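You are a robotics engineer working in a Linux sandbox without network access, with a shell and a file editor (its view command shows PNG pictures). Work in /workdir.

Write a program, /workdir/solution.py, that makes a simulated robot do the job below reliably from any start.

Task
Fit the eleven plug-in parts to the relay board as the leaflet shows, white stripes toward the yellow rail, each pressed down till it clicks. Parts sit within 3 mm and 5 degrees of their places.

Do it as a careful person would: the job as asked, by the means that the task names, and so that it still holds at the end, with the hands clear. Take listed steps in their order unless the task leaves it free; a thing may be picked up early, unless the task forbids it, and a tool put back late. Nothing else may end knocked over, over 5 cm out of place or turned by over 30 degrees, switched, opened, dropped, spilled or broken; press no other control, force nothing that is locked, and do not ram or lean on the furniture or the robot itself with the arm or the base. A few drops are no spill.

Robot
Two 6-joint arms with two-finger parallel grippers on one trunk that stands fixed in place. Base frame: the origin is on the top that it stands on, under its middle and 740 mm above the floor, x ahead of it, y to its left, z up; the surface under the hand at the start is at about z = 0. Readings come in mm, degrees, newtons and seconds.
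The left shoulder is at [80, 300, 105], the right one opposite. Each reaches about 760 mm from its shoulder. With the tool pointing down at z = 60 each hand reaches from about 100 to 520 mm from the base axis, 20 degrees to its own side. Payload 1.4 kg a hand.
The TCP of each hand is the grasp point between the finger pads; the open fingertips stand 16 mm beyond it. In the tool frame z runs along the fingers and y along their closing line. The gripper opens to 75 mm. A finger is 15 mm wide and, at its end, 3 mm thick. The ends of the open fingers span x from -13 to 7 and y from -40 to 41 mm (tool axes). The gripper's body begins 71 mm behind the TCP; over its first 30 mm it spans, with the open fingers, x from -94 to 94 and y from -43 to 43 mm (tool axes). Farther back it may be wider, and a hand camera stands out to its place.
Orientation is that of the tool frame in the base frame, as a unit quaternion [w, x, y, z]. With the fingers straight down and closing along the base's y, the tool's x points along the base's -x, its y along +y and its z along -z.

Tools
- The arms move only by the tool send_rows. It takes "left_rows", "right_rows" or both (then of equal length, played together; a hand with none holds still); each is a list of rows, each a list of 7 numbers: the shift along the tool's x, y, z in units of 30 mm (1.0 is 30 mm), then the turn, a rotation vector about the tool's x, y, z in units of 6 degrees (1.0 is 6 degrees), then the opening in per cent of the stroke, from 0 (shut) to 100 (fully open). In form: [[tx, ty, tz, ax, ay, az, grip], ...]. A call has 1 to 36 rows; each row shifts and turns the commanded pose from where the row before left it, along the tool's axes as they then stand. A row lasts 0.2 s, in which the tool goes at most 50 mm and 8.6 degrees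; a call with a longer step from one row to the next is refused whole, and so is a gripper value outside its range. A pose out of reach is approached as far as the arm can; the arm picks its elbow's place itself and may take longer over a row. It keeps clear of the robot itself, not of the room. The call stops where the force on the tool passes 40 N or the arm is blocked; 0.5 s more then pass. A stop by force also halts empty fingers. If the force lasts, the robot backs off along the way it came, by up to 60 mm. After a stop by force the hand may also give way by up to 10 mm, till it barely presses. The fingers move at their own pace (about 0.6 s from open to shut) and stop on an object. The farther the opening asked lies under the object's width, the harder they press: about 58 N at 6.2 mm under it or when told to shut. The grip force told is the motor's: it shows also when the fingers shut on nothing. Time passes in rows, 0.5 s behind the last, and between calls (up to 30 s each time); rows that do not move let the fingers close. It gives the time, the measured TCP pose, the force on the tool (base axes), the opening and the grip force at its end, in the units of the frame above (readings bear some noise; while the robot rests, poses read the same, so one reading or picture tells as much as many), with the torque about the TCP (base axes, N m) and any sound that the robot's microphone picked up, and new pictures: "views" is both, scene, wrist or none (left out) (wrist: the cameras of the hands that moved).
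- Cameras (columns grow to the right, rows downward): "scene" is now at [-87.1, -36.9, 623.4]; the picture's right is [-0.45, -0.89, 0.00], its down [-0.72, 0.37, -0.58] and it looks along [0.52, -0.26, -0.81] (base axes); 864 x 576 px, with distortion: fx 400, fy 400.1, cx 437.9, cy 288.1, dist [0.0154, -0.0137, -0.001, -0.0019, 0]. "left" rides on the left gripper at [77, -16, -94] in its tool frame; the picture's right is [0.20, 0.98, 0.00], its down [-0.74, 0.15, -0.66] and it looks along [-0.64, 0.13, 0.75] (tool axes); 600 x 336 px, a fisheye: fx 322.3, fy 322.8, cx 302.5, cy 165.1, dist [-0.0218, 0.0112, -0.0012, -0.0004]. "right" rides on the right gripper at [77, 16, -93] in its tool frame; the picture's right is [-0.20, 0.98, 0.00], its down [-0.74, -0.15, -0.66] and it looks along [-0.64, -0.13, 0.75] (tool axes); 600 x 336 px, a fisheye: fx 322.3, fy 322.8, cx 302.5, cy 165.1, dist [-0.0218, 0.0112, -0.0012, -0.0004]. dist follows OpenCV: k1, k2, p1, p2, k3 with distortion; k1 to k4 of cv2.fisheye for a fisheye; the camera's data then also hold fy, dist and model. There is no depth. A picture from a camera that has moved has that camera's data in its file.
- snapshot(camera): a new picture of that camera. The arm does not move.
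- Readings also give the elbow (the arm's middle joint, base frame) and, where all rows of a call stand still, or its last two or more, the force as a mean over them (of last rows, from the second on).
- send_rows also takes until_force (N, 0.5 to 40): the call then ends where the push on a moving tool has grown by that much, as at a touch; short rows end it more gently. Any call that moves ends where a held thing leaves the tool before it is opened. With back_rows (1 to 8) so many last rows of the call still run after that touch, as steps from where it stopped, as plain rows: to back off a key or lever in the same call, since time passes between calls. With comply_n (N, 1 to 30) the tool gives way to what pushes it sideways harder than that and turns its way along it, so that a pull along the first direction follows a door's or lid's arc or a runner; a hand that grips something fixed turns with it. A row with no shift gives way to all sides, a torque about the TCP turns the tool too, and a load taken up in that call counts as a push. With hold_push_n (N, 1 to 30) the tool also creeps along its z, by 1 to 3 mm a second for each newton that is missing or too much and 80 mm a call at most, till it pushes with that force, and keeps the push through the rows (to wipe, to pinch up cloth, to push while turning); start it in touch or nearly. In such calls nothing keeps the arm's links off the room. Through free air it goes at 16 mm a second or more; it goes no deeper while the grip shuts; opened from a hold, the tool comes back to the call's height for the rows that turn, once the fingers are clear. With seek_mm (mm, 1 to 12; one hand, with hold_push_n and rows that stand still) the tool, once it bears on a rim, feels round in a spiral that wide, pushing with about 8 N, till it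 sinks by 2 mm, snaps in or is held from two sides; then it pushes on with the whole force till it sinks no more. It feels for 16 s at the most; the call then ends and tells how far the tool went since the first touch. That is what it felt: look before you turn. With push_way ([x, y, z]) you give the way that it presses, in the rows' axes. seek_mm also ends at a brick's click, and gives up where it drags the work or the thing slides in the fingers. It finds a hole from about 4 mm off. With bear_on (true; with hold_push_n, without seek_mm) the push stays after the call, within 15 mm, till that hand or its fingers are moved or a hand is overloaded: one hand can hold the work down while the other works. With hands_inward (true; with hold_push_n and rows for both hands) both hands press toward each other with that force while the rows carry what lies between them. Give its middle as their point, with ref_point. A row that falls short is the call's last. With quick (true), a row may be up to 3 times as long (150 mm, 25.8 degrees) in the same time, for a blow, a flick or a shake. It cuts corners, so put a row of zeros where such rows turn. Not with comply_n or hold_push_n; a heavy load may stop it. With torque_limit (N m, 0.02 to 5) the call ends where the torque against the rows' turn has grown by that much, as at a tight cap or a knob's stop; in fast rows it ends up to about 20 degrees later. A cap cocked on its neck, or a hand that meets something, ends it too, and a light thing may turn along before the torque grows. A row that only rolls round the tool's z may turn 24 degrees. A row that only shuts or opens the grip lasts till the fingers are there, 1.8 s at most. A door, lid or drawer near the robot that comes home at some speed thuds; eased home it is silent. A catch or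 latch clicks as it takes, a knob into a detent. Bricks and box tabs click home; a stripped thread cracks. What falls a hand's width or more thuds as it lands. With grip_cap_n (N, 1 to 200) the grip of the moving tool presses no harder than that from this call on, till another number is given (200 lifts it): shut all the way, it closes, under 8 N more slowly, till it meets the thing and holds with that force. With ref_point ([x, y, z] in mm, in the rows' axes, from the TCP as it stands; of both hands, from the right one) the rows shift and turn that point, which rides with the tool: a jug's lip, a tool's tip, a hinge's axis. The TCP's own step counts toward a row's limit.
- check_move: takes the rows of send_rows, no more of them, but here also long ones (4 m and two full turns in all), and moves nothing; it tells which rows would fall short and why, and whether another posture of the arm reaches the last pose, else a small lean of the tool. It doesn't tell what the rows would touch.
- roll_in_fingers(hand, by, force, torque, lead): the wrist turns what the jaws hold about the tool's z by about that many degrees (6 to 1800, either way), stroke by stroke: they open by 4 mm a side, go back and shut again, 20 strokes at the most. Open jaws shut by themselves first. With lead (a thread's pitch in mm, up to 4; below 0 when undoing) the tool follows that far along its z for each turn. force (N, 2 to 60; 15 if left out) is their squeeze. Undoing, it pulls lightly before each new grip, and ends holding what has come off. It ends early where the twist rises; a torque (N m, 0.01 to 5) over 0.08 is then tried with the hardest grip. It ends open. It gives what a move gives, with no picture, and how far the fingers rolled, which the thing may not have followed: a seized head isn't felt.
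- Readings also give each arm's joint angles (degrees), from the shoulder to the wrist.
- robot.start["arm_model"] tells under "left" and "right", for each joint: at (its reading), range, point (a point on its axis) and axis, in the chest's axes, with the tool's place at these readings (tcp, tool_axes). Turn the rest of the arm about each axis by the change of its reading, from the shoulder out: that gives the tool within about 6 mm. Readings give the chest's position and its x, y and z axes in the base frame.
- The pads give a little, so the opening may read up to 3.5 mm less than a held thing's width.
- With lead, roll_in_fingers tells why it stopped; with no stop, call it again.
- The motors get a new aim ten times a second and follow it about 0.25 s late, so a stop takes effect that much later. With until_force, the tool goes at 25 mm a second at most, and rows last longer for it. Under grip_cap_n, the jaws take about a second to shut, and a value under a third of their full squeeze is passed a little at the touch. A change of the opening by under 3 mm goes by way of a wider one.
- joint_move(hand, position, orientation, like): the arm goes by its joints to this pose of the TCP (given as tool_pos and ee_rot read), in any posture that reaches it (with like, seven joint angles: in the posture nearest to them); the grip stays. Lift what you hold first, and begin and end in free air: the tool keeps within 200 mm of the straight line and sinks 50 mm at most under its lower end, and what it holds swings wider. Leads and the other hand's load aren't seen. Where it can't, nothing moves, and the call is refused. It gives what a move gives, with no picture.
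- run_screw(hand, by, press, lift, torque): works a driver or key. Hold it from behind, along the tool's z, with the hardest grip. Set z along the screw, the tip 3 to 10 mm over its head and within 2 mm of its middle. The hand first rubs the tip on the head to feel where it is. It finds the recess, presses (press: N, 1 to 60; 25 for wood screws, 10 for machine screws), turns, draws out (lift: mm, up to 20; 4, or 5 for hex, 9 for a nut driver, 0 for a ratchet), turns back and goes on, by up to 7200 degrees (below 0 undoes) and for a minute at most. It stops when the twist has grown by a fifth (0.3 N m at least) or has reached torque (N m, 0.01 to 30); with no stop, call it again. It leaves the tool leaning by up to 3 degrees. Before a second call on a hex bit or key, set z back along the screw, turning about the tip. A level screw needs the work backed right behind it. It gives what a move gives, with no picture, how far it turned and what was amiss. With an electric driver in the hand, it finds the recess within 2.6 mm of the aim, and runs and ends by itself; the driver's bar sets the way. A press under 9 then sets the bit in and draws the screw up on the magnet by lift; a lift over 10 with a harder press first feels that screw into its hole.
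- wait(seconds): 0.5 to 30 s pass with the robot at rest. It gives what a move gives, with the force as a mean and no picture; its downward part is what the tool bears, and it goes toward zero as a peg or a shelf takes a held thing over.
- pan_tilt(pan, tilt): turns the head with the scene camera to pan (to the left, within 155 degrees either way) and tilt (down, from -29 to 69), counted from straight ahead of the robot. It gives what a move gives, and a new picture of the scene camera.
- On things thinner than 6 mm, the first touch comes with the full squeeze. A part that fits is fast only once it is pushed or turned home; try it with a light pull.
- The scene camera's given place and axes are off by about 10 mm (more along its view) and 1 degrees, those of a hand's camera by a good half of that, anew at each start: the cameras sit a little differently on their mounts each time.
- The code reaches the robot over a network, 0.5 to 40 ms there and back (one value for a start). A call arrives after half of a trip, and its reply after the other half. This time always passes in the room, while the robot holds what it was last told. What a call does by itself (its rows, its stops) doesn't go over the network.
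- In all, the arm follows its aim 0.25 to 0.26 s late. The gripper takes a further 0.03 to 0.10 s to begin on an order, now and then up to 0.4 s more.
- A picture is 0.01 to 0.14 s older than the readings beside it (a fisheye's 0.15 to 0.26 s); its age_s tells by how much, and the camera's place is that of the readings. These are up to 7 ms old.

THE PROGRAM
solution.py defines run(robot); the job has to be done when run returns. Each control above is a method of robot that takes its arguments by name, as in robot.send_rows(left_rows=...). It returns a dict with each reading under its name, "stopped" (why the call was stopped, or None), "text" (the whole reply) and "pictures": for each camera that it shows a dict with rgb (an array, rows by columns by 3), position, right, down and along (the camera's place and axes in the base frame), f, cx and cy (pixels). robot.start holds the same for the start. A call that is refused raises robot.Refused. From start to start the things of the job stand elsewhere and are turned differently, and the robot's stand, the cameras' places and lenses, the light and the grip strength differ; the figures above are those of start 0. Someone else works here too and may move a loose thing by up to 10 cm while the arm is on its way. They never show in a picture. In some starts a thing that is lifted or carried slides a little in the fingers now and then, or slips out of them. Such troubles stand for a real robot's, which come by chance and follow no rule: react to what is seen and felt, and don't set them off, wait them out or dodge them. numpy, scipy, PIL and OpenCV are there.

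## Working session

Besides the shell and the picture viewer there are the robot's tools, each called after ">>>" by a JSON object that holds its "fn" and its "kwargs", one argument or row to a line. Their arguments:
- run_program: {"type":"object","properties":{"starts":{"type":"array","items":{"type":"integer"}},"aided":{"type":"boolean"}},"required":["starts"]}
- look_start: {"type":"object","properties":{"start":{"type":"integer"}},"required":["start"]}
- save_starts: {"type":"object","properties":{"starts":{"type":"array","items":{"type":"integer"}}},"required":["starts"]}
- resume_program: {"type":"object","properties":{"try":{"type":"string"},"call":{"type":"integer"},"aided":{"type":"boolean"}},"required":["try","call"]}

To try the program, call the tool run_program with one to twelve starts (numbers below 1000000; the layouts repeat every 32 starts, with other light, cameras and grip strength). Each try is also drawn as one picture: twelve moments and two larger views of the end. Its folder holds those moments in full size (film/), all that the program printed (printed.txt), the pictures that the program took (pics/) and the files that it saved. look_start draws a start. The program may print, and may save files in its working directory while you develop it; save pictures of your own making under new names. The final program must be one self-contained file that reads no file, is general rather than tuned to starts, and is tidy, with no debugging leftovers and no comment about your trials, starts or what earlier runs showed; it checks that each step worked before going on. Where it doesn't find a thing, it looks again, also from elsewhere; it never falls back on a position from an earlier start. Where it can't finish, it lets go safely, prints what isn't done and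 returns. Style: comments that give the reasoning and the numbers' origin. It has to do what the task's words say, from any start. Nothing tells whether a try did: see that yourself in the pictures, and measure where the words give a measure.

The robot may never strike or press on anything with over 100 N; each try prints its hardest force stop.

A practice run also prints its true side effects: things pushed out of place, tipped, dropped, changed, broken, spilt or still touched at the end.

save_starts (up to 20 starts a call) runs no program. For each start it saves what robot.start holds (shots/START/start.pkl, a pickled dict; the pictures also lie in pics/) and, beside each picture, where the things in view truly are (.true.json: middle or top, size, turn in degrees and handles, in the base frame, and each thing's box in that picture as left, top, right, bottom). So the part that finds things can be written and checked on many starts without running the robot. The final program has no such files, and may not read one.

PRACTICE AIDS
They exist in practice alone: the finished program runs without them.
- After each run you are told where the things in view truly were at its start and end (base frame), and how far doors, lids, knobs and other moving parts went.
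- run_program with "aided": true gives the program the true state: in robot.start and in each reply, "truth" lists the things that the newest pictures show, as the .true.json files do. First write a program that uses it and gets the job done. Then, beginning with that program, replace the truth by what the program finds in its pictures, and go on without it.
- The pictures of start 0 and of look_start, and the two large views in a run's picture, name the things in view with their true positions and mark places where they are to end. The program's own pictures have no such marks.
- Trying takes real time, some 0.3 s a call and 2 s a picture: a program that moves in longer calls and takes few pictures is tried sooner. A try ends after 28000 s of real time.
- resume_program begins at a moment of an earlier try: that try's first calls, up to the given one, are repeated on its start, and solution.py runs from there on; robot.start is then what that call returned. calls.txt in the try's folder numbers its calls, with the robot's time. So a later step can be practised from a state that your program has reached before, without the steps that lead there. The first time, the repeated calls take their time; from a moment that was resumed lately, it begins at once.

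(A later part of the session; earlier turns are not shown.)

View /workdir/tmp/m0.png

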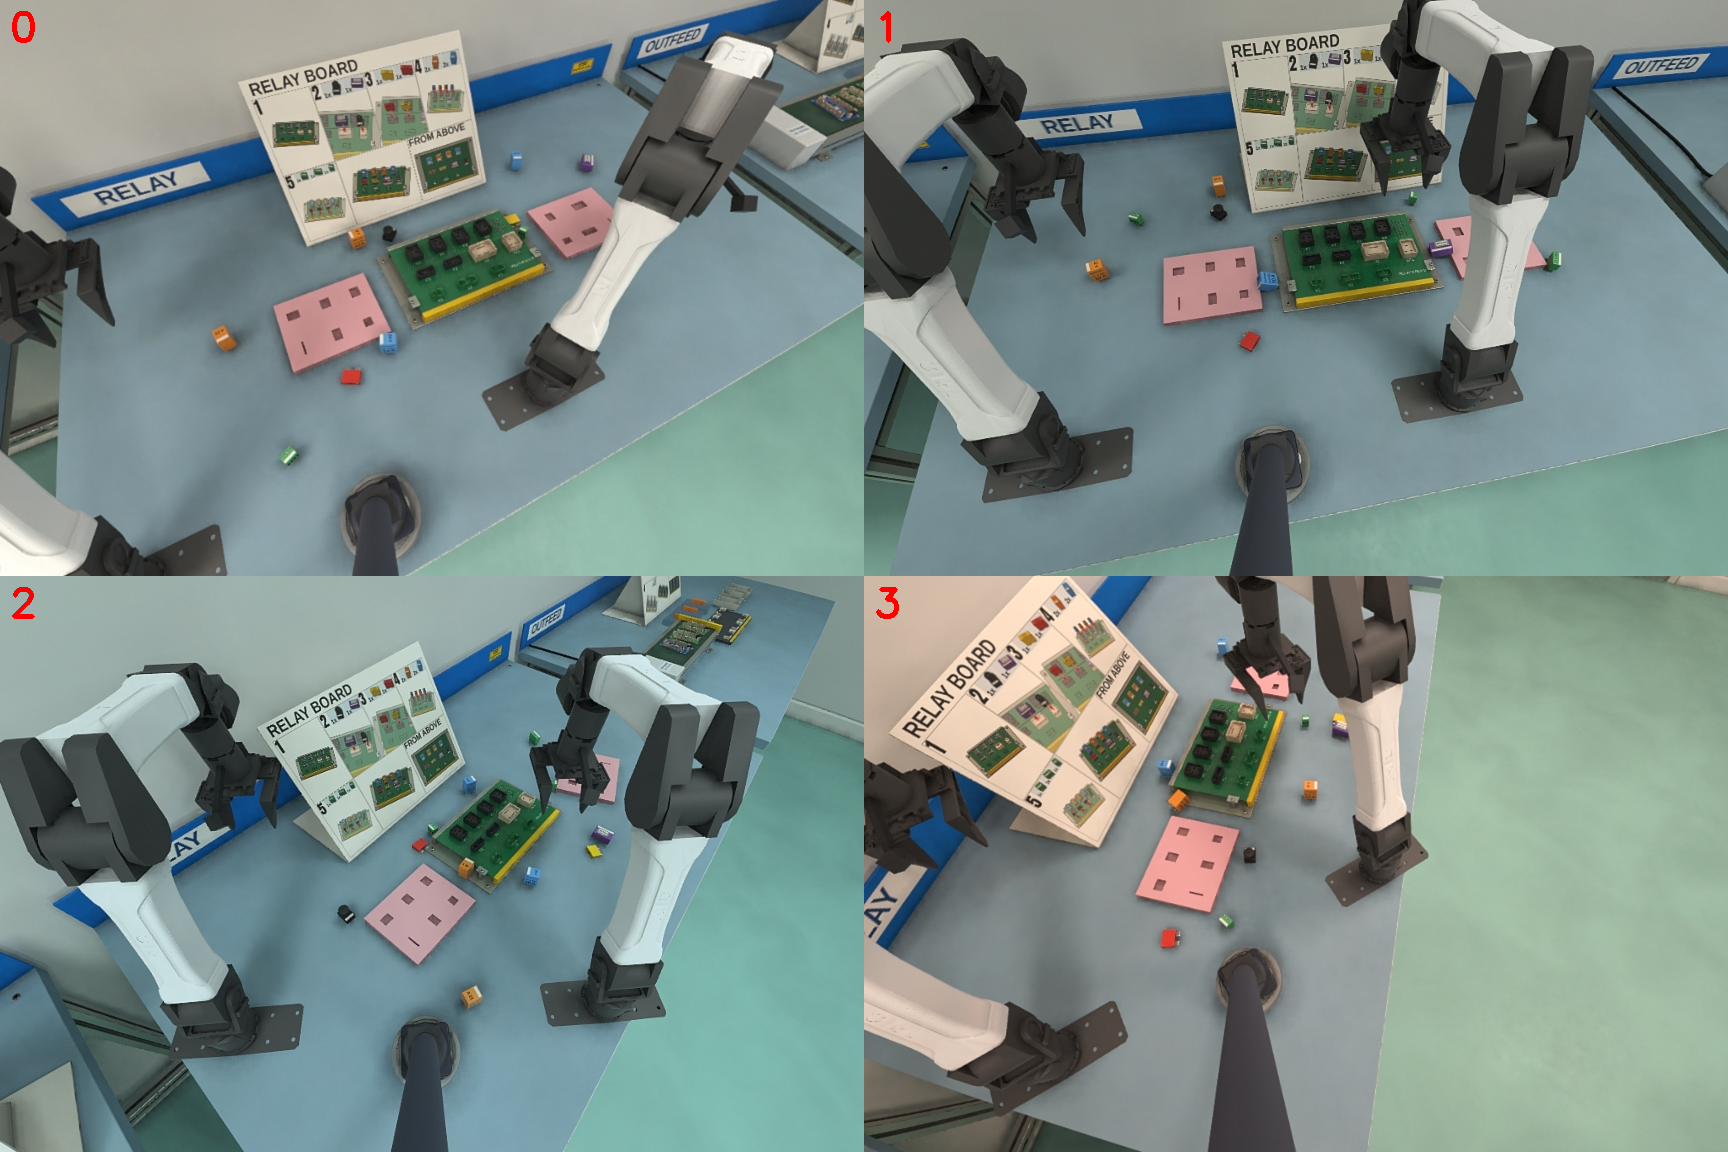

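```bash
cd /workdir; cat > /tmp/tab2.py <<'E'
import json,glob,sys,numpy as np
for s in range(32):
    seen={}
    for c in ['scene','right','left']:
        t=json.load(open(f'shots/{s}/pics/000_{c}.true.json'))
        for th in t['things']:
            seen.setdefault((th['name'],tuple(th.get('centre',[]))),th)
    kb=[(th['centre'][:2],th['yaw']) for k,th in seen.items() if k[0]=='kitting block']
    lf=[(th['centre'][:2],th['yaw']) for k,th in seen.items() if k[0]=='leaflet']
    oth=[k[0] for k in seen if not any(w in k[0] for w in['relay','fuse','terminal','buzzer','processor','kitting','leaflet']) or 'board' in k[0]]
    parts=[th for k,th in seen.items() if any(w in k[0] for w in['relay','fuse','terminal','buzzer','processor'])]
    odd=[f"{th['name'].split()[0] if 'relay' not in th['name'] else 'relay'}{'F' if 'fuse' in th['name'] else ''}:t{th['tilt']},z{th['centre'][2]:.0f}" for th in parts if (th['tilt']>2 and not('fuse' in th['name'] and th['centre'][2]<6)) or (th['tilt']<=2 and (th['foot_top_z'][0]>1 or 'fuse' in th['name']))]
    far=[f"{th['name'].split()[0]}{[int(v) for v in th['centre'][:2]]}" for th in parts if min(np.hypot(th['centre'][0]-60,th['centre'][1]-y) for y in(300,-300))>560 or min(np.hypot(th['centre'][0]-60,th['centre'][1]-y) for y in(300,-300))<170]
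    print(s,len(parts),kb,lf,oth,odd,far)
E
python3 /tmp/tab2.py | sed 's/\.0//g'
```

```text
0 11 [([325, -570], -90), ([325, -30], -90)] [] [] ['yellowF:t88,z9', 'three-way:t0,z17'] ['processor[465, -698]']
1 10 [([325, -470], -90), ([325, 70], -90)] [([591, -227], -88)] [] ['relay:t65,z15', 'processor:t20,z16'] ['orange[557, 38]']
2 11 [([612, -457], -25), ([251, -4], -45)] [([599, 69], -43)] [] ['relay:t0,z23', 'three-way:t11,z14'] ['six-way[766, -350]']
3 11 [([633, -385], -45), ([251, -4], -45)] [([588, 55], -45)] [] ['relay:t78,z17'] ['blue[746, -321]']
4 11 [([562, -385], -45), ([180, -4], -45)] [([642, -68], -43)] [] ['plug-in:t90,z11'] ['orange[191, -236]', 'three-way[682, -513]', 'six-way[636, -257]']
5 11 [([316, -471], -85), ([325, 70], -90)] [([597, -145], -92)] [] ['relay:t90,z11'] ['orange[150, 190]']
6 11 [([562, -315], -45), ([173, 69], -44)] [([609, -41], -50)] [] ['relay:t90,z11', 'redF:t94,z8', 'yellowF:t88,z9', 'plug-in:t118,z14', 'three-way:t0,z17'] []
7 11 [([325, -470], -90), ([325, 70], -90)] [] [] [] ['blue[155, -291]', 'six-way[193, -371]']
8 11 [([633, -385], -45), ([251, -4], -45)] [([629, 48], -35)] [] [] ['yellow[618, -515]']
9 11 [([347, -504], -108), ([325, 70], -90)] [([592, -233], -87)] [] [] ['blue[168, -247]', 'yellow[218, -276]', 'processor[85, -463]', 'plug-in[195, -355]']
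10 11 [([633, -385], -45), ([227, -48], -39)] [([656, -7], -39)] [] ['redF:t109,z9'] ['processor[790, -233]']
11 11 [([388, -504], -83), ([325, 70], -90)] [([592, -288], -91)] [] ['relay:t95,z13', 'yellowF:t88,z17'] []
12 11 [([325, -470], -90), ([325, 70], -90)] [] [] ['yellowF:t107,z13', 'plug-in:t90,z14'] []
13 11 [([278, -458], -93), ([325, 70], -90)] [([619, -108], -86)] [] ['relay:t0,z23'] ['blue[183, -274]']
14 11 [([325, 70], -90), ([386, -471], -78)] [] [] ['relay:t65,z18', 'processor:t20,z16'] ['blue[151, -234]', 'six-way[168, -349]']
15 11 [([633, -385], -45), ([252, 19], -38)] [([649, 6], -40)] [] ['relay:t90,z14', 'relay:t82,z12', 'processor:t14,z15'] ['orange[121, -199]', 'yellow[752, -464]', 'three-way[668, -266]', 'six-way[655, -227]']
16 11 [([251, -4], -45)] [([557, 82], -47)] [] ['relay:t0,z23', 'relay:t90,z14'] ['blue[780, -455]']
17 11 [([325, -470], -90), ([325, 70], -90)] [([631, -166], -91)] [] [] ['orange[133, -152]']
18 11 [([633, -385], -45), ([223, -12], -43)] [([666, 15], -39)] [] ['relay:t0,z23', 'plug-in:t39,z16', 'four-way:t90,z8'] ['yellow[641, -206]', 'processor[805, -292]', 'six-way[783, -418]']
19 11 [([633, -385], -45), ([251, -4], -45)] [([615, -31], -55)] [] ['relay:t90,z14', 'six-way:t90,z8'] ['blue[764, -434]', 'yellow[592, -606]', 'three-way[679, -587]']
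20 10 [([633, -385], -45), ([251, -4], -45)] [([640, -2], -39)] [] ['plug-in:t90,z14'] ['yellow[669, -279]', 'three-way[673, -504]']
21 11 [([633, -385], -45), ([251, -4], -45)] [([695, -79], -41)] [] ['redF:t86,z7', 'six-way:t90,z8'] ['yellow[815, -344]', 'processor[644, -249]']
22 11 [([265, 4], -44)] [([587, 78], -54)] [] ['redF:t0,z21'] ['processor[746, -504]', 'three-way[703, -456]']
23 11 [([336, -462], -93), ([325, 70], -90)] [] [] ['relay:t0,z23', 'yellowF:t108,z9'] ['plug-in[205, -308]', 'six-way[183, -249]']
24 11 [([562, -385], -45), ([163, 32], -44)] [([530, 71], -52)] [] ['relay:t90,z11'] ['orange[149, -175]', 'plug-in[109, -139]', 'six-way[677, -210]']
25 11 [([633, -385], -45), ([251, -4], -45)] [([619, 31], -40)] [] ['relay:t90,z11', 'four-way:t0,z17'] ['yellow[671, -252]', 'processor[768, -425]']
26 11 [([562, -385], -45), ([180, -4], -45)] [([587, -2], -49)] [] ['redF:t109,z9', 'six-way:t90,z8'] ['blue[662, -498]', 'yellow[703, -287]', 'plug-in[180, -266]', 'three-way[201, -226]']
27 11 [([598, -421], -45), ([216, -39], -45)] [([660, -97], -46)] [] ['relay:t66,z18'] ['blue[780, -397]']
28 11 [([562, -315], -45), ([180, 67], -45)] [([499, 143], -44)] [] ['relay:t0,z23', 'processor:t14,z15'] ['red[208, 275]', 'three-way[714, -262]']
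29 11 [([633, -385], -45), ([251, -4], -45)] [([646, -33], -34)] [] [] ['orange[125, -145]', 'blue[798, -397]']
30 11 [([633, -385], -45), ([251, -4], -45)] [([574, 5], -43)] [] ['relay:t90,z11', 'six-way:t0,z17'] ['yellow[786, -386]']
31 11 [([562, -456], -45), ([128, -83], -46)] [([620, -100], -54)] [] ['yellowF:t123,z12', 'six-way:t90,z8'] ['orange[160, -282]', 'processor[729, -391]', 'six-way[624, -371]']
```

```bash
cd /workdir; python3 - <<'E'
import pickle,cv2,numpy as np
ims=[]
for s in range(4,20):
    d=pickle.load(open(f'shots/{s}/start.pkl','rb'))
    im=d['pictures']['scene']['rgb'][:,:,::-1].copy()
    cv2.putText(im,str(s),(10,40),0,1.3,(0,0,255),3)
    ims.append(cv2.resize(im,(480,320),interpolation=cv2.INTER_AREA))
cv2.imwrite('tmp/m0.png',np.vstack([np.hstack(ims[4*k:4*k+4]) for k in range(4)]))
E
```

```text
(no output)
```

View /workdir/tmp/m0.png

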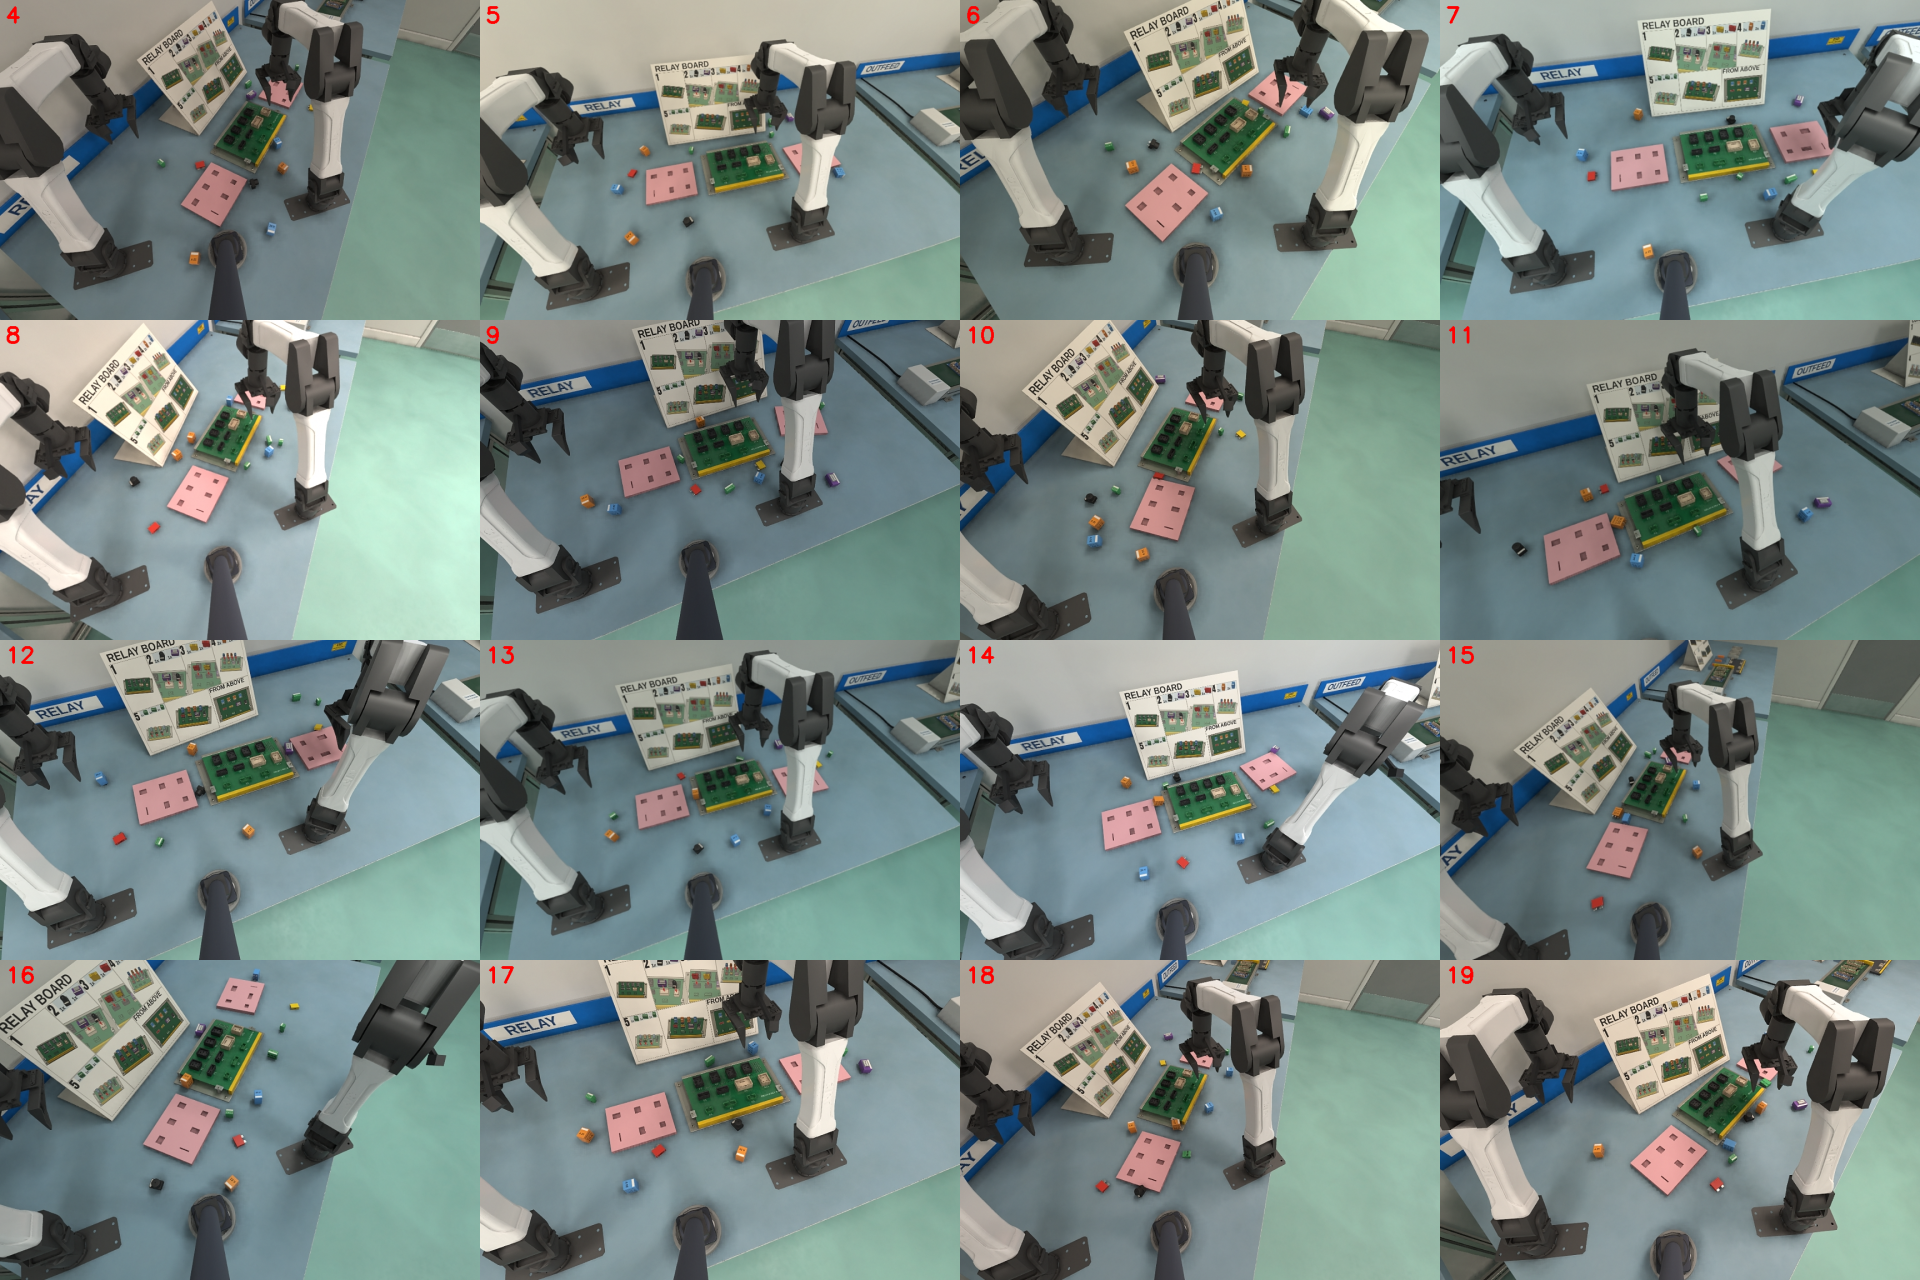

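```bash
mkdir -p /workdir/dev; cd /workdir; cat > dev/base0.py <<'E'
import time, pickle, os, sys
import numpy as np, cv2
from scipy.spatial.transform import Rotation as Rot

def rv(v): return cv2.Rodrigues(np.asarray(v,float))[0]
def logR(R): return Rot.from_matrix(R).as_rotvec()
def q2R(q): return Rot.from_quat([q[1],q[2],q[3],q[0]]).as_matrix()
def R2q(R):
    q=Rot.from_matrix(R).as_quat(); return [q[3],q[0],q[1],q[2]]
def T_(R,p):
    T=np.eye(4);T[:3,:3]=R;T[:3,3]=p;return T
def Rz(d): return rv([0,0,np.radians(d)])
def Ry(d): return rv([0,np.radians(d),0])
def Rx(d): return rv([np.radians(d),0,0])
DOWN=np.diag([-1.,1,-1])
def tool(p,yaw=0,pitch=0,roll=0):
    # pitch>0: fingers point outward (along heading)
    return T_(Rz(yaw)@Ry(-pitch)@Rx(roll)@DOWN,p)

class Kin:
    def __init__(s,m,chest):
        idx=[0,1,3,4,5,6]
        s.at=np.radians(np.array(m['at'])[idx]); s.rng=np.radians(np.array(m['range'])[idx])
        s.pt=np.array(m['point'])[idx]+chest; s.ax=np.array(m['axis'])[idx]
        s.ax/=np.linalg.norm(s.ax,axis=1)[:,None]
        R=np.array(m['tool_axes']).T; u,_,v=np.linalg.svd(R)
        s.T0=T_(u@v,np.array(m['tcp'])+chest)
    def fk(s,q,jac=False):
        T=np.eye(4);A=[];P=[]
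        for i in range(6):
            A.append(T[:3,:3]@s.ax[i]);P.append(T[:3,:3]@s.pt[i]+T[:3,3])
            R=rv(s.ax[i]*(q[i]-s.at[i])); T=T@T_(R,s.pt[i]-R@s.pt[i])
        T=T@s.T0
        if not jac: return T
        A=np.array(A);P=np.array(P)
        return T,np.vstack([np.cross(A,T[:3,3]-P).T,A.T]),P
    def ik(s,T,q0,n=60):
        q=q0.copy();W=np.array([1,1,1,200,200,200.])
        for _ in range(n):
            F,J,_=s.fk(q,True)
            e=np.r_[T[:3,3]-F[:3,3],logR(T[:3,:3]@F[:3,:3].T)]*W
            if np.linalg.norm(e)<.05:break
            J=J*W[:,None]
            d=J.T@np.linalg.solve(J@J.T+25*np.eye(6),e)
            d*=min(1,.4/np.abs(d).max())
            q=np.clip(q+d,s.rng[:,0],s.rng[:,1])
        return q,np.linalg.norm(e)

class Bot:
    def __init__(s,robot):
        s.r=robot;s.last=robot.start;s.log=[]
        ch=np.array(robot.start['chest position'])
        s.kin={h:Kin(robot.start['arm_model'][h],ch) for h in('left','right')} if 'arm_model' in robot.start else None
        s.cmd={h:s.pose(h) for h in('left','right')}
        s.grip={'left':100,'right':100}
    def pose(s,h): return T_(q2R(s.last[h+'_ee_rot']),s.last[h+'_tool_pos'])
    def q(s,h): return np.radians(np.array(s.last[h+'_joint angles'])[[0,1,3,4,5,6]])
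    def note(s,r,tag=''):
        s.last={**s.last,**r}
        s.log.append((tag,{k:v for k,v in r.items()},{h:s.cmd[h].copy() for h in s.cmd}))
        return r
    def rows(s,A,B,g,step=40,rstep=7):
        d=np.linalg.norm(B[:3,3]-A[:3,3]);w=logR(A[:3,:3].T@B[:3,:3])
        n=int(max(1,np.ceil(d/step),np.ceil(np.degrees(np.linalg.norm(w))/rstep)))
        out=[];R=A[:3,:3]
        for i in range(n):
            out.append([*map(float,R.T@(B[:3,3]-A[:3,3])/n/30),*map(float,np.degrees(w)/n/6),g]);R=R@rv(w/n)
        return out
    def go(s,h,T,g=None,step=40,tag='',hold=0,**kw):
        if g is not None:s.grip[h]=g
        rows=s.rows(s.cmd[h],T,s.grip[h],step)+[[0,0,0,0,0,0,s.grip[h]]]*hold
        s.cmd[h]=T.copy()
        while rows:
            r=s.note(s.r.send_rows(**{h+'_rows':rows[:36]},**kw),tag);rows=rows[36:]
        M=s.pose(h)
        print(tag,h,'t%.1f'%r['clock'],'err',np.round(M[:3,3]-T[:3,3],1),np.round(np.degrees(logR(M[:3,:3]@T[:3,:3].T)),2),'F',r[h+'_ft_force'],'w',r[h+'_width'],r['stopped'])
        return r
    def snap(s,c,tag=''):
        return s.note(s.r.snapshot(camera=c),tag)
    def save(s):
        pickle.dump(s.log,open('log.pkl','wb'))
E
cat > dev/exp1.py <<'E'
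def run(robot):
    print(os.getcwd(), os.path.exists('/workdir/dev'), os.cpu_count(), [m for m in dir(robot) if m[0]!='_'])
    b=Bot(robot)
    try:
        h='right'
        for i in range(3):
            r=b.go(h,b.cmd[h],tag='zero')
        print(r['text']); print(r.keys())
        b.go(h,tool([250,-450,200]),tag='up')
        for i in range(2): b.go(h,b.cmd[h],tag='zero')
        r=b.go(h,tool([330,-300,200],0,-20),tag='board',hold=2); r=b.snap(h); print(r['text']); print(r.keys())
        b.go(h,tool([340,-300,130],0,-35),tag='board',hold=2); b.snap(h)
        b.go(h,tool([340,-300,100],0,0),tag='board',hold=2); b.snap(h)
        b.go(h,tool([330,-250,70],0,0),tag='board',hold=2); b.snap(h)
        b.go(h,tool([330,-350,70],0,0),tag='board',hold=2); b.snap(h)
        b.go(h,tool([380,-350,70],0,0),tag='board',hold=2); b.snap(h)
        b.go(h,tool([380,-250,70],0,0),tag='board',hold=2); b.snap(h)
        for y in (-200,-300,-400):
            b.go(h,tool([450,y,200],10,25),tag='leaf',hold=2); b.snap(h)
            b.go(h,tool([450,y,100],10,25),tag='leaf',hold=2); b.snap(h)
        b.snap('scene')
        print(robot.check_move(right_rows=[[0,0,-20,0,0,0,100]]))
    finally:
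        b.save()
E
cat dev/base0.py dev/exp1.py > solution.py
```

```text
(no output)
```

>>> {"fn": "run_program", "kwargs": {
  "starts": [0],
  "aided": true
}}

```text
start 0: the program ran to its end; ended at 26 s after 34 calls; force stops 0; side effects: none; picture: runs/004_start0/film.png
truly, at the start (base frame, mm): blue relay middle [231.0, -101.0, 19.0], turned 160.0 degrees; orange relay middle [473.0, -132.0, 19.0], turned -178.0 degrees; orange relay middle [359.0, 140.0, 19.0], turned -80.0 degrees; blue relay middle [538.0, -545.0, 19.0], turned -112.0 degrees; red fuse middle [211.0, -27.0, 5.0], turned -118.0 degrees; yellow fuse middle [386.0, -443.0, 9.0], turned 86.0 degrees; processor module middle [465.0, -698.0, 13.0], turned -38.0 degrees; plug-in buzzer middle [463.0, -197.0, 16.0], turned 47.0 degrees; three-way terminal block middle [344.0, -440.0, 17.0], turned -149.0 degrees; six-way terminal block middle [329.0, -723.0, 13.0], turned -167.0 degrees; four-way terminal block middle [130.0, 91.0, 13.0], turned -64.0 degrees; kitting block middle [325.0, -570.0, 6.0], turned -90.0 degrees; kitting block middle [325.0, -30.0, 6.0], turned -90.0 degrees
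truly, at the end (base frame, mm): blue relay middle [231.0, -101.0, 19.0], turned 160.0 degrees; orange relay middle [473.0, -132.0, 19.0], turned -178.0 degrees; orange relay middle [359.0, 140.0, 19.0], turned -80.0 degrees; blue relay middle [538.0, -545.0, 19.0], turned -112.0 degrees; red fuse middle [211.0, -27.0, 5.0], turned -118.0 degrees; yellow fuse middle [386.0, -443.0, 9.0], turned 86.0 degrees; processor module middle [465.0, -698.0, 13.0], turned -38.0 degrees; plug-in buzzer middle [463.0, -197.0, 16.0], turned 47.0 degrees; three-way terminal block middle [344.0, -440.0, 17.0], turned -149.0 degrees; six-way terminal block middle [329.0, -723.0, 13.0], turned -167.0 degrees; four-way terminal block middle [130.0, 91.0, 13.0], turned -64.0 degrees; kitting block middle [325.0, -570.0, 6.0], turned -90.0 degrees; kitting block middle [325.0, -30.0, 6.0], turned -90.0 degrees; leaflet middle [612.0, -246.0, 133.0], turned -89.0 degrees
, -2.5] w 74.7 None
leaf right t26.2 err [ -62.1 -181.3   27.1] [ -1.03 -19.46   0.24] F [0.0, -0.8, 0.5] w 74.7 None
{'stopped': None, 'text': 'right hand would fall short: row 1 (row 1: joint 4 at its end (1 is at the shoulder); short by 415.0 mm and 0.0 degrees; no clear posture reaches the last pose from here)', 'right hand would fall short': 'row 1 (row 1: joint 4 at its end (1 is at the shoulder); short by 415.0 mm and 0.0 degrees; no clear posture reaches the last pose from here)', 'truth': [{'name': 'blue relay', 'centre': [231.0, -101.0, 19.0], 'size': [21.0, 27.0, 38.0], 'yaw': 160.0, 'tilt': 0, 'foot_top_z': [0.0, 38.0]}, {'name': 'orange relay', 'centre': [473.0, -132.0, 19.0], 'size': [21.0, 27.0, 38.0], 'yaw': -178.0, 'tilt': 0, 'foot_top_z': [0.0, 38.0]}, {'name': 'orange relay', 'centre': [359.0, 140.0, 19.0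], 'size': [21.0, 27.0, 38.0], 'yaw': -80.0, 'tilt': 0, 'foot_top_z': [0.0, 38.0]}, {'name': 'blue relay', 'centre': [538.0, -545.0, 19.0], 'size': [21.0, 27.0, 38.0], 'yaw': -112.0, 'tilt': 0, 'foot_top_z': [0.0, 38.0]}, {'name': 'red fuse', 'centre': [211.0, -27.0, 5.0], 'size': [30.0, 10.0, 28.0], 'yaw': -118.0, 'tilt': 88, 'foot_top_z': [-1.0, 10.0]}, {'name': 'yellow fuse', 'centre': [386.0, -443.0, 9.0], 'size': [30.0, 10.0, 28.0], 'yaw': 86.0, 'tilt': 88, 'foot_top_z': [3.0, 14.0]}, {'name': 'processor module', 'centre': [465.0, -698.0, 13.0], 'size': [40.0, 25.0, 26.0], 'yaw': -38.0, 'tilt': 0, 'foot_top_z': [0.0, 26.0]}, {'name': 'plug-in buzzer', 'centre': [463.0, -197.0, 16.0], 'size': [21.0, 28.0, 31.0], 'yaw': 47.0, 'tilt': 0, 'foot_top_z': [0.0, 31.0]}, {'name': 'three-way terminal block', 'centre': [344.0, -440.0, 17.0], 'size': [15.0, 15.0, 26.0], 'yaw': -149.0, 'tilt': 0, 'foot_top_z': [4.0, 30.0]}, {'name': 'six-way terminal block', 'centre': [329.0, -723.0, 13.0], 'size': [30.0, 15.0, 26.0], 'yaw': -167.0, 'tilt': 0, 'foot_top_z': [0.0, 26.0]}, {'name': 'four-way terminal block', 'centre': [130.0, 91.0, 13.0], 'size': [20.0, 15.0, 26.0], 'yaw': -64.0, 'tilt': 0, 'foot_top_z': [0.0, 26.0]}, {'name': 'kitting block', 'centre': [325.0, -570.0, 6.0], 'size': [170.0, 140.0, 12.0], 'yaw': -90.0, 'tilt': 0, 'foot_top_z': [0.0, 12.0]}, {'name': 'kitting block', 'centre': [325.0, -30.0, 6.0], 'size': [170.0, 140.0, 12.0], 'yaw': -90.0, 'tilt': 0, 'foot_top_z': [0.0, 12.0]}, {'name': 'leaflet', 'centre': [612.0, -246.0, 133.0], 'size': [420.0, 193.0, 265.0], 'yaw': -89.0, 'tilt': 0, 'foot_top_z': [0.0, 265.0]}], 'pictures': {}}
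```

```bash
cd /workdir/runs/004_start0; ls . pics | head -80 | tr '\n' ' '; cut -c1-260 printed.txt | head -60; head -5 calls.txt | cut -c1-300
```

```text
.: calls.txt film film.png log.pkl pics printed.txt solution.py  pics: 000_left.json 000_left.png 000_right.json 000_right.png 000_scene.json 000_scene.png 009_right.json 009_right.png 011_right.json 011_right.png 014_right.json 014_right.png 016_right.json 016_right.png 018_right.json 018_right.png 020_right.json 020_right.png 023_right.json 023_right.png 025_right.json 025_right.png 027_right.json 027_right.png 030_right.json 030_right.png 032_right.json 032_right.png 034_right.json 034_right.png 036_right.json 036_right.png 038_scene.json 038_scene.png /workdir/runs/004_start0 True 2 ['Refused', 'start']
zero right t1.3 err [ 0.1 -0.1  0. ] [-0.11  0.   -0.  ] F [-0.5, -0.4, -0.2] w 74.7 None
zero right t2.0 err [ 0.1 -0.1  0. ] [-0.11  0.   -0.  ] F [0.5, 0.6, -0.6] w 74.7 None
zero right t2.8 err [ 0.1 -0.1  0. ] [-0.11  0.   -0.  ] F [-0.1, -0.1, 0.3] w 74.7 None
clock: 2.8
left_tool_pos: [397.2, 296.6, 117.3]
left_ee_rot: [-0.006, 0.001, 1.0, -0.002]
left_ft_force: [0.5, -0.8, -0.1]
left_mean force: [0.03, -0.27, 0.06]
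left_moment: [0.01, 0.01, -0.02]
left_width: 74.7
left_gripper_force: 0.2
left_joint angles: [0.4, 25.2, 0.0, 75.6, 80.0, 89.8, 0.3]
left_elbow: [191.2, 300.1, 345.3]
right_tool_pos: [189.5, -628.0, 121.4]
right_ee_rot: [0.001, 0.001, 1.0, -0.007]
right_ft_force: [-0.1, -0.1, 0.3]
right_mean force: [0.08, 0.07, -0.04]
right_moment: [-0.02, 0.0, 0.01]
right_width: 74.7
right_gripper_force: 0.0
right_joint angles: [-62.0, 21.3, 0.0, 80.0, 78.0, 90.3, -61.9]
right_elbow: [111.4, -403.1, 353.1]
right joints allow a turn about the tool's z of: [190.0, -50.0]
chest position: [-0.1, -0.2, 104.9]
chest axes: [[1.0, 0.0, 0.0], [0.0, 1.0, 0.0], [0.0, 0.0, 1.0]]
head pan, tilt: [-26.8, 54.2]
dict_keys(['stopped', 'text', 'clock', 'left_tool_pos', 'left_ee_rot', 'left_ft_force', 'left_mean force', 'left_moment', 'left_width', 'left_gripper_force', 'left_joint angles', 'left_elbow', 'right_tool_pos', 'right_ee_rot', 'right_ft_force', 'right_mean for
up right t4.3 err [-11.4 -41.6 -20.9] [-0.57 -0.46 -0.11] F [1.4, -1.8, 0.9] w 74.7 None
zero right t5.1 err [-11.8 -41.1 -20.6] [-0.57 -0.46  0.  ] F [0.7, -1.2, -0.4] w 74.7 None
zero right t5.8 err [-11.8 -41.1 -20.6] [-0.57 -0.46  0.  ] F [0.5, -1.5, 0.5] w 74.7 None
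board right t6.6 err [ -87.3 -180.5  -22.7] [ -0.47 -19.66  -0.03] F [3.3, -2.4, 2.4] w 74.7 None
taken
dict_keys(['stopped', 'text', 'taken', 'truth', 'pictures'])
board right t8.1 err [ -68.6 -178.7  -14.4] [ -0.33 -19.26   0.1 ] F [0.5, -0.4, -0.2] w 74.7 None
board right t10.1 err [ -55.4 -180.   -13.6] [ -0.69 -18.53   0.12] F [1.3, -0.9, 0.9] w 74.7 None
board right t11.5 err [ -45.  -180.9  -15.8] [ -0.46 -18.89   0.12] F [1.6, -1.3, 0.6] w 74.7 None
board right t13.1 err [ -45.9 -179.9  -14.5] [ -1.15 -19.     0.23] F [-0.7, 1.7, -1.4] w 74.7 None
board right t14.5 err [ -49.2 -179.2    2.1] [ -0.92 -19.45   0.23] F [-1.1, 0.9, -0.8] w 74.7 None
board right t16.1 err [ -47.9 -181.5    0. ] [ -0.58 -18.89   0.23] F [0.7, -0.9, 1.4] w 74.7 None
leaf right t17.9 err [ -94.1 -181.    12.6] [ -0.69 -18.81   0.08] F [-0.6, -0.6, -1.0] w 74.7 None
leaf right t19.5 err [ -61.3 -180.8   24.9] [ -0.91 -19.45   0.27] F [0.1, -0.9, 0.7] w 74.7 None
leaf right t21.3 err [ -94.5 -177.6   15. ] [ -0.9  -19.04   0.03] F [-0.1, 0.8, -2.1] w 74.7 None
leaf right t22.9 err [ -62.4 -180.2   25.9] [ -0.89 -19.45   0.15] F [0.5, -1.6, 0.8] w 74.7 None
leaf right t24.6 err [ -96.3 -178.8   18. ] [-1.020e+00 -1.895e+01  1.000e-02] F [-1.0, 3.1, -2.5] w 74.7 None
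leaf right t26.2 err [ -62.1 -181.3   27.1] [ -1.03 -19.46   0.24] F [0.0, -0.8, 0.5] w 74.7 None
{'stopped': None, 'text': 'right hand would fall short: row 1 (row 1: joint 4 at its end (1 is at the shoulder); short by 415.0 mm and 0.0 degrees; no clear posture reaches the last pose from here)', 'right hand would fall short': 'row 1 (row 1: joint 4 at its
1 1.3 s send_rows
2 2.0 s send_rows
3 2.8 s send_rows
4 4.3 s send_rows
5 5.1 s send_rows
```

```bash
cd /workdir; cat > /tmp/a.py <<'E'
import sys; sys.path.insert(0,'dev')
from base0 import *
np.set_printoptions(precision=1,suppress=True,linewidth=200)
d=pickle.load(open('shots/1/start.pkl','rb'))
k=Kin(d['arm_model']['right'],np.array(d['chest position']))
L=pickle.load(open('runs/004_start0/log.pkl','rb'))
print(L[3][1]['text'][:400]); print([ (kk,v) for kk,v in L[3][1].items() if kk not in('text','truth','pictures') and not kk.startswith(('left_','right_'))])
for tag,r,c in L[3:12]:
    if 'right_joint angles' in r:
        q=np.radians(np.array(r['right_joint angles'])[[0,1,3,4,5,6]]); F=k.fk(q)
        print(np.degrees(q),F[:3,3]-r['right_tool_pos'],np.degrees(logR(F[:3,:3]@q2R(r['right_ee_rot']).T)))
print('pitch range by r (from joint-1 axis) and z')
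for z in (10,40,70,100,130,160,200,250):
    row=[]
    for r in (60,100,140,180,220,300,400,450,500,550,600,650,700,750):
        ok=[]
        for p in range(-60,91,5):
            q,e=k.ik(tool([60+r,-300,z],0,p),k.at)
            if e<1: ok.append(p)
        row.append(f'{r}:{ok[0]}..{ok[-1]}' if ok else f'{r}:-')
    print(z,' '.join(row))
E
python3 /tmp/a.py
```

```text
clock: 4.3
left_tool_pos: [397.2, 296.7, 117.3]
left_ee_rot: [-0.006, 0.001, 1.0, -0.002]
left_ft_force: [-0.9, -1.2, 0.1]
left_moment: [-0.02, 0.02, 0.02]
left_width: 74.7
left_gripper_force: 0.2
left_joint angles: [0.4, 25.2, 0.0, 75.6, 80.0, 89.8, 0.3]
left_elbow: [191.2, 300.1, 345.3]
right_tool_pos: [238.6, -491.6, 179.1]
right_ee_rot: [0.004, 0.001, 1.0, -0.005]
right_ft_force: [1.4, -1.8, 0
[('stopped', None), ('clock', 4.3), ('right hand out of reach, approached as far as the arm can', 'row 5 (row 5: joint 4 at its end (1 is at the shoulder); short by 12.0 mm and 0.0 degrees)'), ("right joints allow a turn about the tool's z of", [170.0, -80.0]), ('chest position', [-0.1, -0.2, 104.9]), ('chest axes', [[1.0, 0.0, 0.0], [0.0, 1.0, 0.0], [0.0, 0.0, 1.0]]), ('head pan, tilt', [-26.8, 54.2])]
[-40.7   5.1  86.8  87.3  90.2 -40.6] [-0.3 -0.3  0.1] [-0.1 -0.   0. ]
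[-40.6   5.1  86.8  87.4  90.2 -40.6] [ 0.1 -0.2 -0.2] [-0.   0.1  0. ]
[-40.6   5.1  86.8  87.4  90.2 -40.6] [ 0.1 -0.2 -0.2] [-0.   0.1  0. ]
[-38.2   4.9  87.6  87.6  90.6 -38.1] [-0.2  0.2  0.1] [0.  0.1 0. ]
[-30.7  20.7  86.8  86.   98.3 -29.8] [ 0.1  0.1 -0. ] [0.  0.1 0.1]
[-39.8  -2.3 115.   52.3  78.7 -38.4] [0.4 0.1 0.1] [-0.  -0.2 -0. ]
pitch range by r (from joint-1 axis) and z
10 60:-60..30 100:-60..35 140:-60..45 180:-50..50 220:-45..50 300:-30..65 400:-10..80 450:0..80 500:10..85 550:20..90 600:30..90 650:45..90 700:55..90 750:75..90
40 60:-60..30 100:-60..40 140:-55..50 180:-45..60 220:-35..60 300:-25..70 400:-10..85 450:0..85 500:10..90 550:25..90 600:35..90 650:45..90 700:60..90 750:75..90
70 60:-60..35 100:-50..45 140:-40..50 180:-35..60 220:-30..70 300:-20..75 400:-5..85 450:5..90 500:15..90 550:25..90 600:35..90 650:50..90 700:60..90 750:75..90
100 60:-30..40 100:-30..50 140:-30..55 180:-25..65 220:-20..75 300:-10..80 400:0..90 450:10..90 500:20..90 550:30..90 600:40..90 650:50..90 700:60..90 750:80..90
130 60:10..50 100:-10..55 140:-15..60 180:-15..70 220:-10..80 300:-5..85 400:5..90 450:10..90 500:20..90 550:30..90 600:40..90 650:55..90 700:65..90 750:80..90
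160 60:25..55 100:5..60 140:0..65 180:-5..75 220:-5..85 300:0..90 400:10..90 450:15..90 500:25..90 550:35..90 600:45..90 650:55..90 700:70..90 750:85..90
200 60:40..60 100:25..65 140:15..70 180:10..80 220:10..90 300:10..90 400:15..90 450:25..90 500:30..90 550:40..90 600:50..90 650:60..90 700:70..90 750:90..90
250 60:50..75 100:40..75 140:30..80 180:25..90 220:20..90 300:20..90 400:25..90 450:30..90 500:40..90 550:50..90 600:60..90 650:65..90 700:80..90 750:-
```

```bash
cd /workdir; cat >> dev/base0.py <<'E'
    def mv(s,h,T,g=None,tag='',hold=0,step=40,lin=False,**kw):
        """joint-space move from the tracked command"""
        k=s.kin[h]
        if g is not None:s.grip[h]=g
        q0,_=k.ik(s.cmd[h],s.q(h)); q1,e=k.ik(T,q0)
        if e>1: print('UNREACH',tag,e); return None
        n=1
        while True:
            P=[s.cmd[h]]+[k.fk(q0+(q1-q0)*(i+1)/n) for i in range(n-1)]+[T]
            rows=[r for a,b_ in zip(P,P[1:]) for r in s.rows(a,b_,s.grip[h],step)]
            if len(rows)==n or lin:break
            n+=1
        rows+=[[0,0,0,0,0,0,s.grip[h]]]*hold
        s.cmd[h]=T.copy()
        while rows:
            r=s.r.send_rows(**{h+'_rows':rows[:36]},**kw);rows=rows[36:]
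            s.note(r,tag)
        M=s.pose(h)
        short=[v for kk,v in r.items() if 'reach' in kk]
        print(tag,h,'t%.1f'%r['clock'],'p',M[:3,3],'err',np.round(M[:3,3]-T[:3,3],1),np.round(np.degrees(logR(M[:3,:3]@T[:3,:3].T)),2),'F',r[h+'_ft_force'],'w',r[h+'_width'],r['stopped'],short)
        if short or r['stopped']: s.cmd[h]=M
        return r
    def look(s,h,T,tag=''):
        if s.mv(h,T,tag=tag,hold=1): s.snap(h,tag)
np.set_printoptions(precision=2,suppress=True,linewidth=200)
E
cat > dev/exp2.py <<'E'
def run(robot):
    b=Bot(robot)
    try:
        h='right'
        b.mv(h,tool([250,-450,150],0,10),tag='up')
        b.look(h,tool([290,-300,150],0,0),tag='board')
        b.look(h,tool([340,-300,100],0,-10),tag='board')
        for x,y in ((290,-230),(290,-300),(290,-370),(350,-370),(350,-300),(350,-230)):
            b.look(h,tool([x,y,65],0,-15),tag='board')
        b.look(h,tool([330,-300,100],90,0),tag='board')
        b.look(h,tool([330,-300,100],0,0),tag='board')
        b.look(h,tool([330,-300,100],-90,0),tag='board')
        b.mv(h,tool([330,-300,130],0,10),tag='board')
        for y in (-140,-250,-360):
            b.look(h,tool([520,y,220],0,30),tag='leaf')
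            b.look(h,tool([480,y,110],0,15),tag='leaf')
        b.mv(h,tool([330,-300,130],0,10),tag='board')
        # the other hand, seen from this one
        b.mv('left',tool([330,30,150],0,10),tag='l')
        b.look(h,tool([300,-150,170],80,45),tag='see')
        b.snap('scene')
    finally:
        b.save()
E
cat dev/base0.py dev/exp2.py > solution.py
```

```text
(no output)
```

>>> {"fn": "run_program", "kwargs": {
  "starts": [0],
  "aided": true
}}

```text
start 0: the program ran to its end; ended at 42 s after 39 calls; force stops 0; side effects: none; picture: runs/005_start0/film.png
truly, at the start (base frame, mm): blue relay middle [231.0, -101.0, 19.0], turned 160.0 degrees; orange relay middle [473.0, -132.0, 19.0], turned -178.0 degrees; orange relay middle [359.0, 140.0, 19.0], turned -80.0 degrees; blue relay middle [538.0, -545.0, 19.0], turned -112.0 degrees; red fuse middle [211.0, -27.0, 5.0], turned -118.0 degrees; yellow fuse middle [386.0, -443.0, 9.0], turned 86.0 degrees; processor module middle [465.0, -698.0, 13.0], turned -38.0 degrees; plug-in buzzer middle [463.0, -197.0, 16.0], turned 47.0 degrees; three-way terminal block middle [344.0, -440.0, 17.0], turned -149.0 degrees; six-way terminal block middle [329.0, -723.0, 13.0], turned -167.0 degrees; four-way terminal block middle [130.0, 91.0, 13.0], turned -64.0 degrees; kitting block middle [325.0, -570.0, 6.0], turned -90.0 degrees; kitting block middle [325.0, -30.0, 6.0], turned -90.0 degrees
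truly, at the end (base frame, mm): blue relay middle [231.0, -101.0, 19.0], turned 160.0 degrees; orange relay middle [473.0, -132.0, 19.0], turned -178.0 degrees; orange relay middle [359.0, 140.0, 19.0], turned -80.0 degrees; blue relay middle [538.0, -545.0, 19.0], turned -112.0 degrees; red fuse middle [211.0, -27.0, 5.0], turned -118.0 degrees; yellow fuse middle [386.0, -443.0, 9.0], turned 86.0 degrees; plug-in buzzer middle [463.0, -197.0, 16.0], turned 47.0 degrees; three-way terminal block middle [344.0, -440.0, 17.0], turned -149.0 degrees; four-way terminal block middle [130.0, 91.0, 13.0], turned -64.0 degrees; kitting block middle [325.0, -30.0, 6.0], turned -90.0 degrees; leaflet middle [612.0, -246.0, 133.0], turned -89.0 degrees; kitting block middle [325.0, -570.0, 6.0], turned -90.0 degrees
up right t1.8 p [ 249.7 -450.6  148.6] err [-0.3 -0.6 -1.4] [-0.09  0.36 -0.24] F [-0.5, -1.4, 1.5] w 74.7 None []
board right t3.3 p [ 289.4 -299.4  149.1] err [-0.6  0.6 -0.9] [ 0.23 -0.46  0.11] F [-0.7, 0.4, -1.5] w 74.7 None []
board right t4.5 p [ 336.6 -299.4   99.2] err [-3.4  0.6 -0.8] [ 0.11  0.21 -0.01] F [-2.4, -1.1, -1.2] w 74.7 None []
board right t5.9 p [ 290.6 -231.3   63.9] err [ 0.6 -1.3 -1.1] [-0.34  0.4   0.04] F [1.6, -0.3, -0.6] w 74.7 None []
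board right t7.1 p [ 291.9 -299.    64.2] err [ 1.9  1.  -0.8] [0.  0.4 0. ] F [0.7, 0.0, -0.6] w 74.7 None []
board right t8.3 p [ 289.9 -368.3   65.4] err [-0.1  1.7  0.4] [0.   0.06 0.  ] F [-0.7, -0.2, 0.3] w 74.7 None []
board right t9.5 p [ 349.4 -371.6   65.9] err [-0.6 -1.6  0.9] [-0.21 -0.07  0.14] F [-1.9, 0.4, -1.4] w 74.7 None []
board right t10.7 p [ 349.9 -302.5   63.2] err [-0.1 -2.5 -1.8] [-0.2   0.51  0.26] F [2.4, 0.2, 0.1] w 74.7 None []
board right t11.9 p [ 350.6 -232.2   65.1] err [ 0.6 -2.2  0.1] [-0.08 -0.18  0.24] F [-2.1, 0.7, 0.4] w 74.7 None []
board right t15.5 p [ 330.4 -298.3   99.2] err [ 0.4  1.7 -0.8] [ 0.08  0.57 -0.08] F [0.1, 1.7, 1.4] w 74.7 None []
board right t18.9 p [ 329.6 -299.7  100.1] err [-0.4  0.3  0.1] [ 0.11 -0.11  0.46] F [-0.9, -0.2, -0.1] w 74.7 None []
board right t22.3 p [ 330.1 -300.    98.9] err [ 0.1  0.  -1.1] [-0.08  0.41  0.65] F [0.8, 0.2, 0.4] w 74.7 None []
board right t25.5 p [ 327.5 -301.2  127.4] err [-2.5 -1.2 -2.6] [-0.08  0.71 -0.35] F [-1.4, -0.4, -2.1] w 74.7 None []
UNREACH leaf 35.86215070159072
leaf right t27.5 p [ 479.2 -139.8  111.1] err [-0.8  0.2  1.1] [ 0.34 -0.06  0.04] F [-2.9, -1.8, -1.5] w 74.7 None []
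leaf right t29.3 p [ 521.  -248.6  217.9] err [ 1.   1.4 -2.1] [-0.22  0.2  -0.06] F [-3.3, 0.2, -3.8] w 74.7 None []
leaf right t30.9 p [ 480.5 -250.4  107.5] err [ 0.5 -0.4 -2.5] [-0.26  0.18  0.2 ] F [2.7, 1.1, 1.3] w 74.7 None []
leaf right t32.7 p [ 520.2 -360.2  218.5] err [ 0.2 -0.2 -1.5] [-0.11 -0.13 -0.03] F [-1.4, 0.7, -2.6] w 74.7 None []
leaf right t34.3 p [ 480.1 -360.   108.1] err [ 0.1  0.  -1.9] [0.23 0.41 0.03] F [2.7, -0.5, 1.2] w 74.7 None []
board right t35.9 p [ 333.5 -301.6  128.9] err [ 3.5 -1.6 -1.1] [-0.13 -0.33  0.22] F [3.4, -0.7, 1.4] w 74.7 None []
l left t38.0 p [330.3  30.7 150.7] err [0.3 0.7 0.7] [-0.12  0.24  0.1 ] F [-2.9, 2.1, -2.4] w 74.7 None []
see right t41.5 p [ 299.9 -151.6  169. ] err [-0.1 -1.6 -1. ] [-0.25  0.36 -0.13] F [3.4, -1.4, 1.6] w 74.7 None []
```

```bash
cd /workdir; cat > dev/mont.py <<'E'
import sys,cv2,numpy as np,glob,os
def mont(files,out,cols=3,scale=1.0,rot=True):
    ims=[]
    for f in files:
        im=cv2.imread(f) if isinstance(f,str) else f
        if isinstance(f,str) and rot and im.shape[0]==336: im=im[::-1,::-1].copy()
        if scale!=1: im=cv2.resize(im,None,fx=scale,fy=scale,interpolation=cv2.INTER_CUBIC if scale>1 else cv2.INTER_AREA)
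        if isinstance(f,str): cv2.putText(im,os.path.basename(f)[:-4],(5,18),0,.55,(0,0,255),1)
        ims.append(im)
    H=max(i.shape[0] for i in ims);W=max(i.shape[1] for i in ims)
    ims=[np.pad(i,((0,H-i.shape[0]),(0,W-i.shape[1]),(0,0))) for i in ims]
    while len(ims)%cols: ims.append(np.zeros_like(ims[0]))
    cv2.imwrite(out,np.vstack([np.hstack(ims[i:i+cols]) for i in range(0,len(ims),cols)]))
if __name__=='__main__':
    mont(sys.argv[3:],'/workdir/tmp/m.png',int(sys.argv[1]),float(sys.argv[2]))
E
ls runs/005_start0/pics/*.png | tr '\n' ' '; python3 dev/mont.py 3 1 $(ls runs/005_start0/pics/*right.png | sed -n 2,13p)
```

```text
runs/005_start0/pics/000_left.png runs/005_start0/pics/000_right.png runs/005_start0/pics/000_scene.png runs/005_start0/pics/003_right.png runs/005_start0/pics/005_right.png runs/005_start0/pics/008_right.png runs/005_start0/pics/010_right.png runs/005_start0/pics/012_right.png runs/005_start0/pics/014_right.png runs/005_start0/pics/016_right.png runs/005_start0/pics/019_right.png runs/005_start0/pics/021_right.png runs/005_start0/pics/024_right.png runs/005_start0/pics/026_right.png runs/005_start0/pics/030_right.png runs/005_start0/pics/032_right.png runs/005_start0/pics/035_right.png runs/005_start0/pics/037_right.png runs/005_start0/pics/039_right.png runs/005_start0/pics/045_right.png runs/005_start0/pics/046_scene.png 
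```

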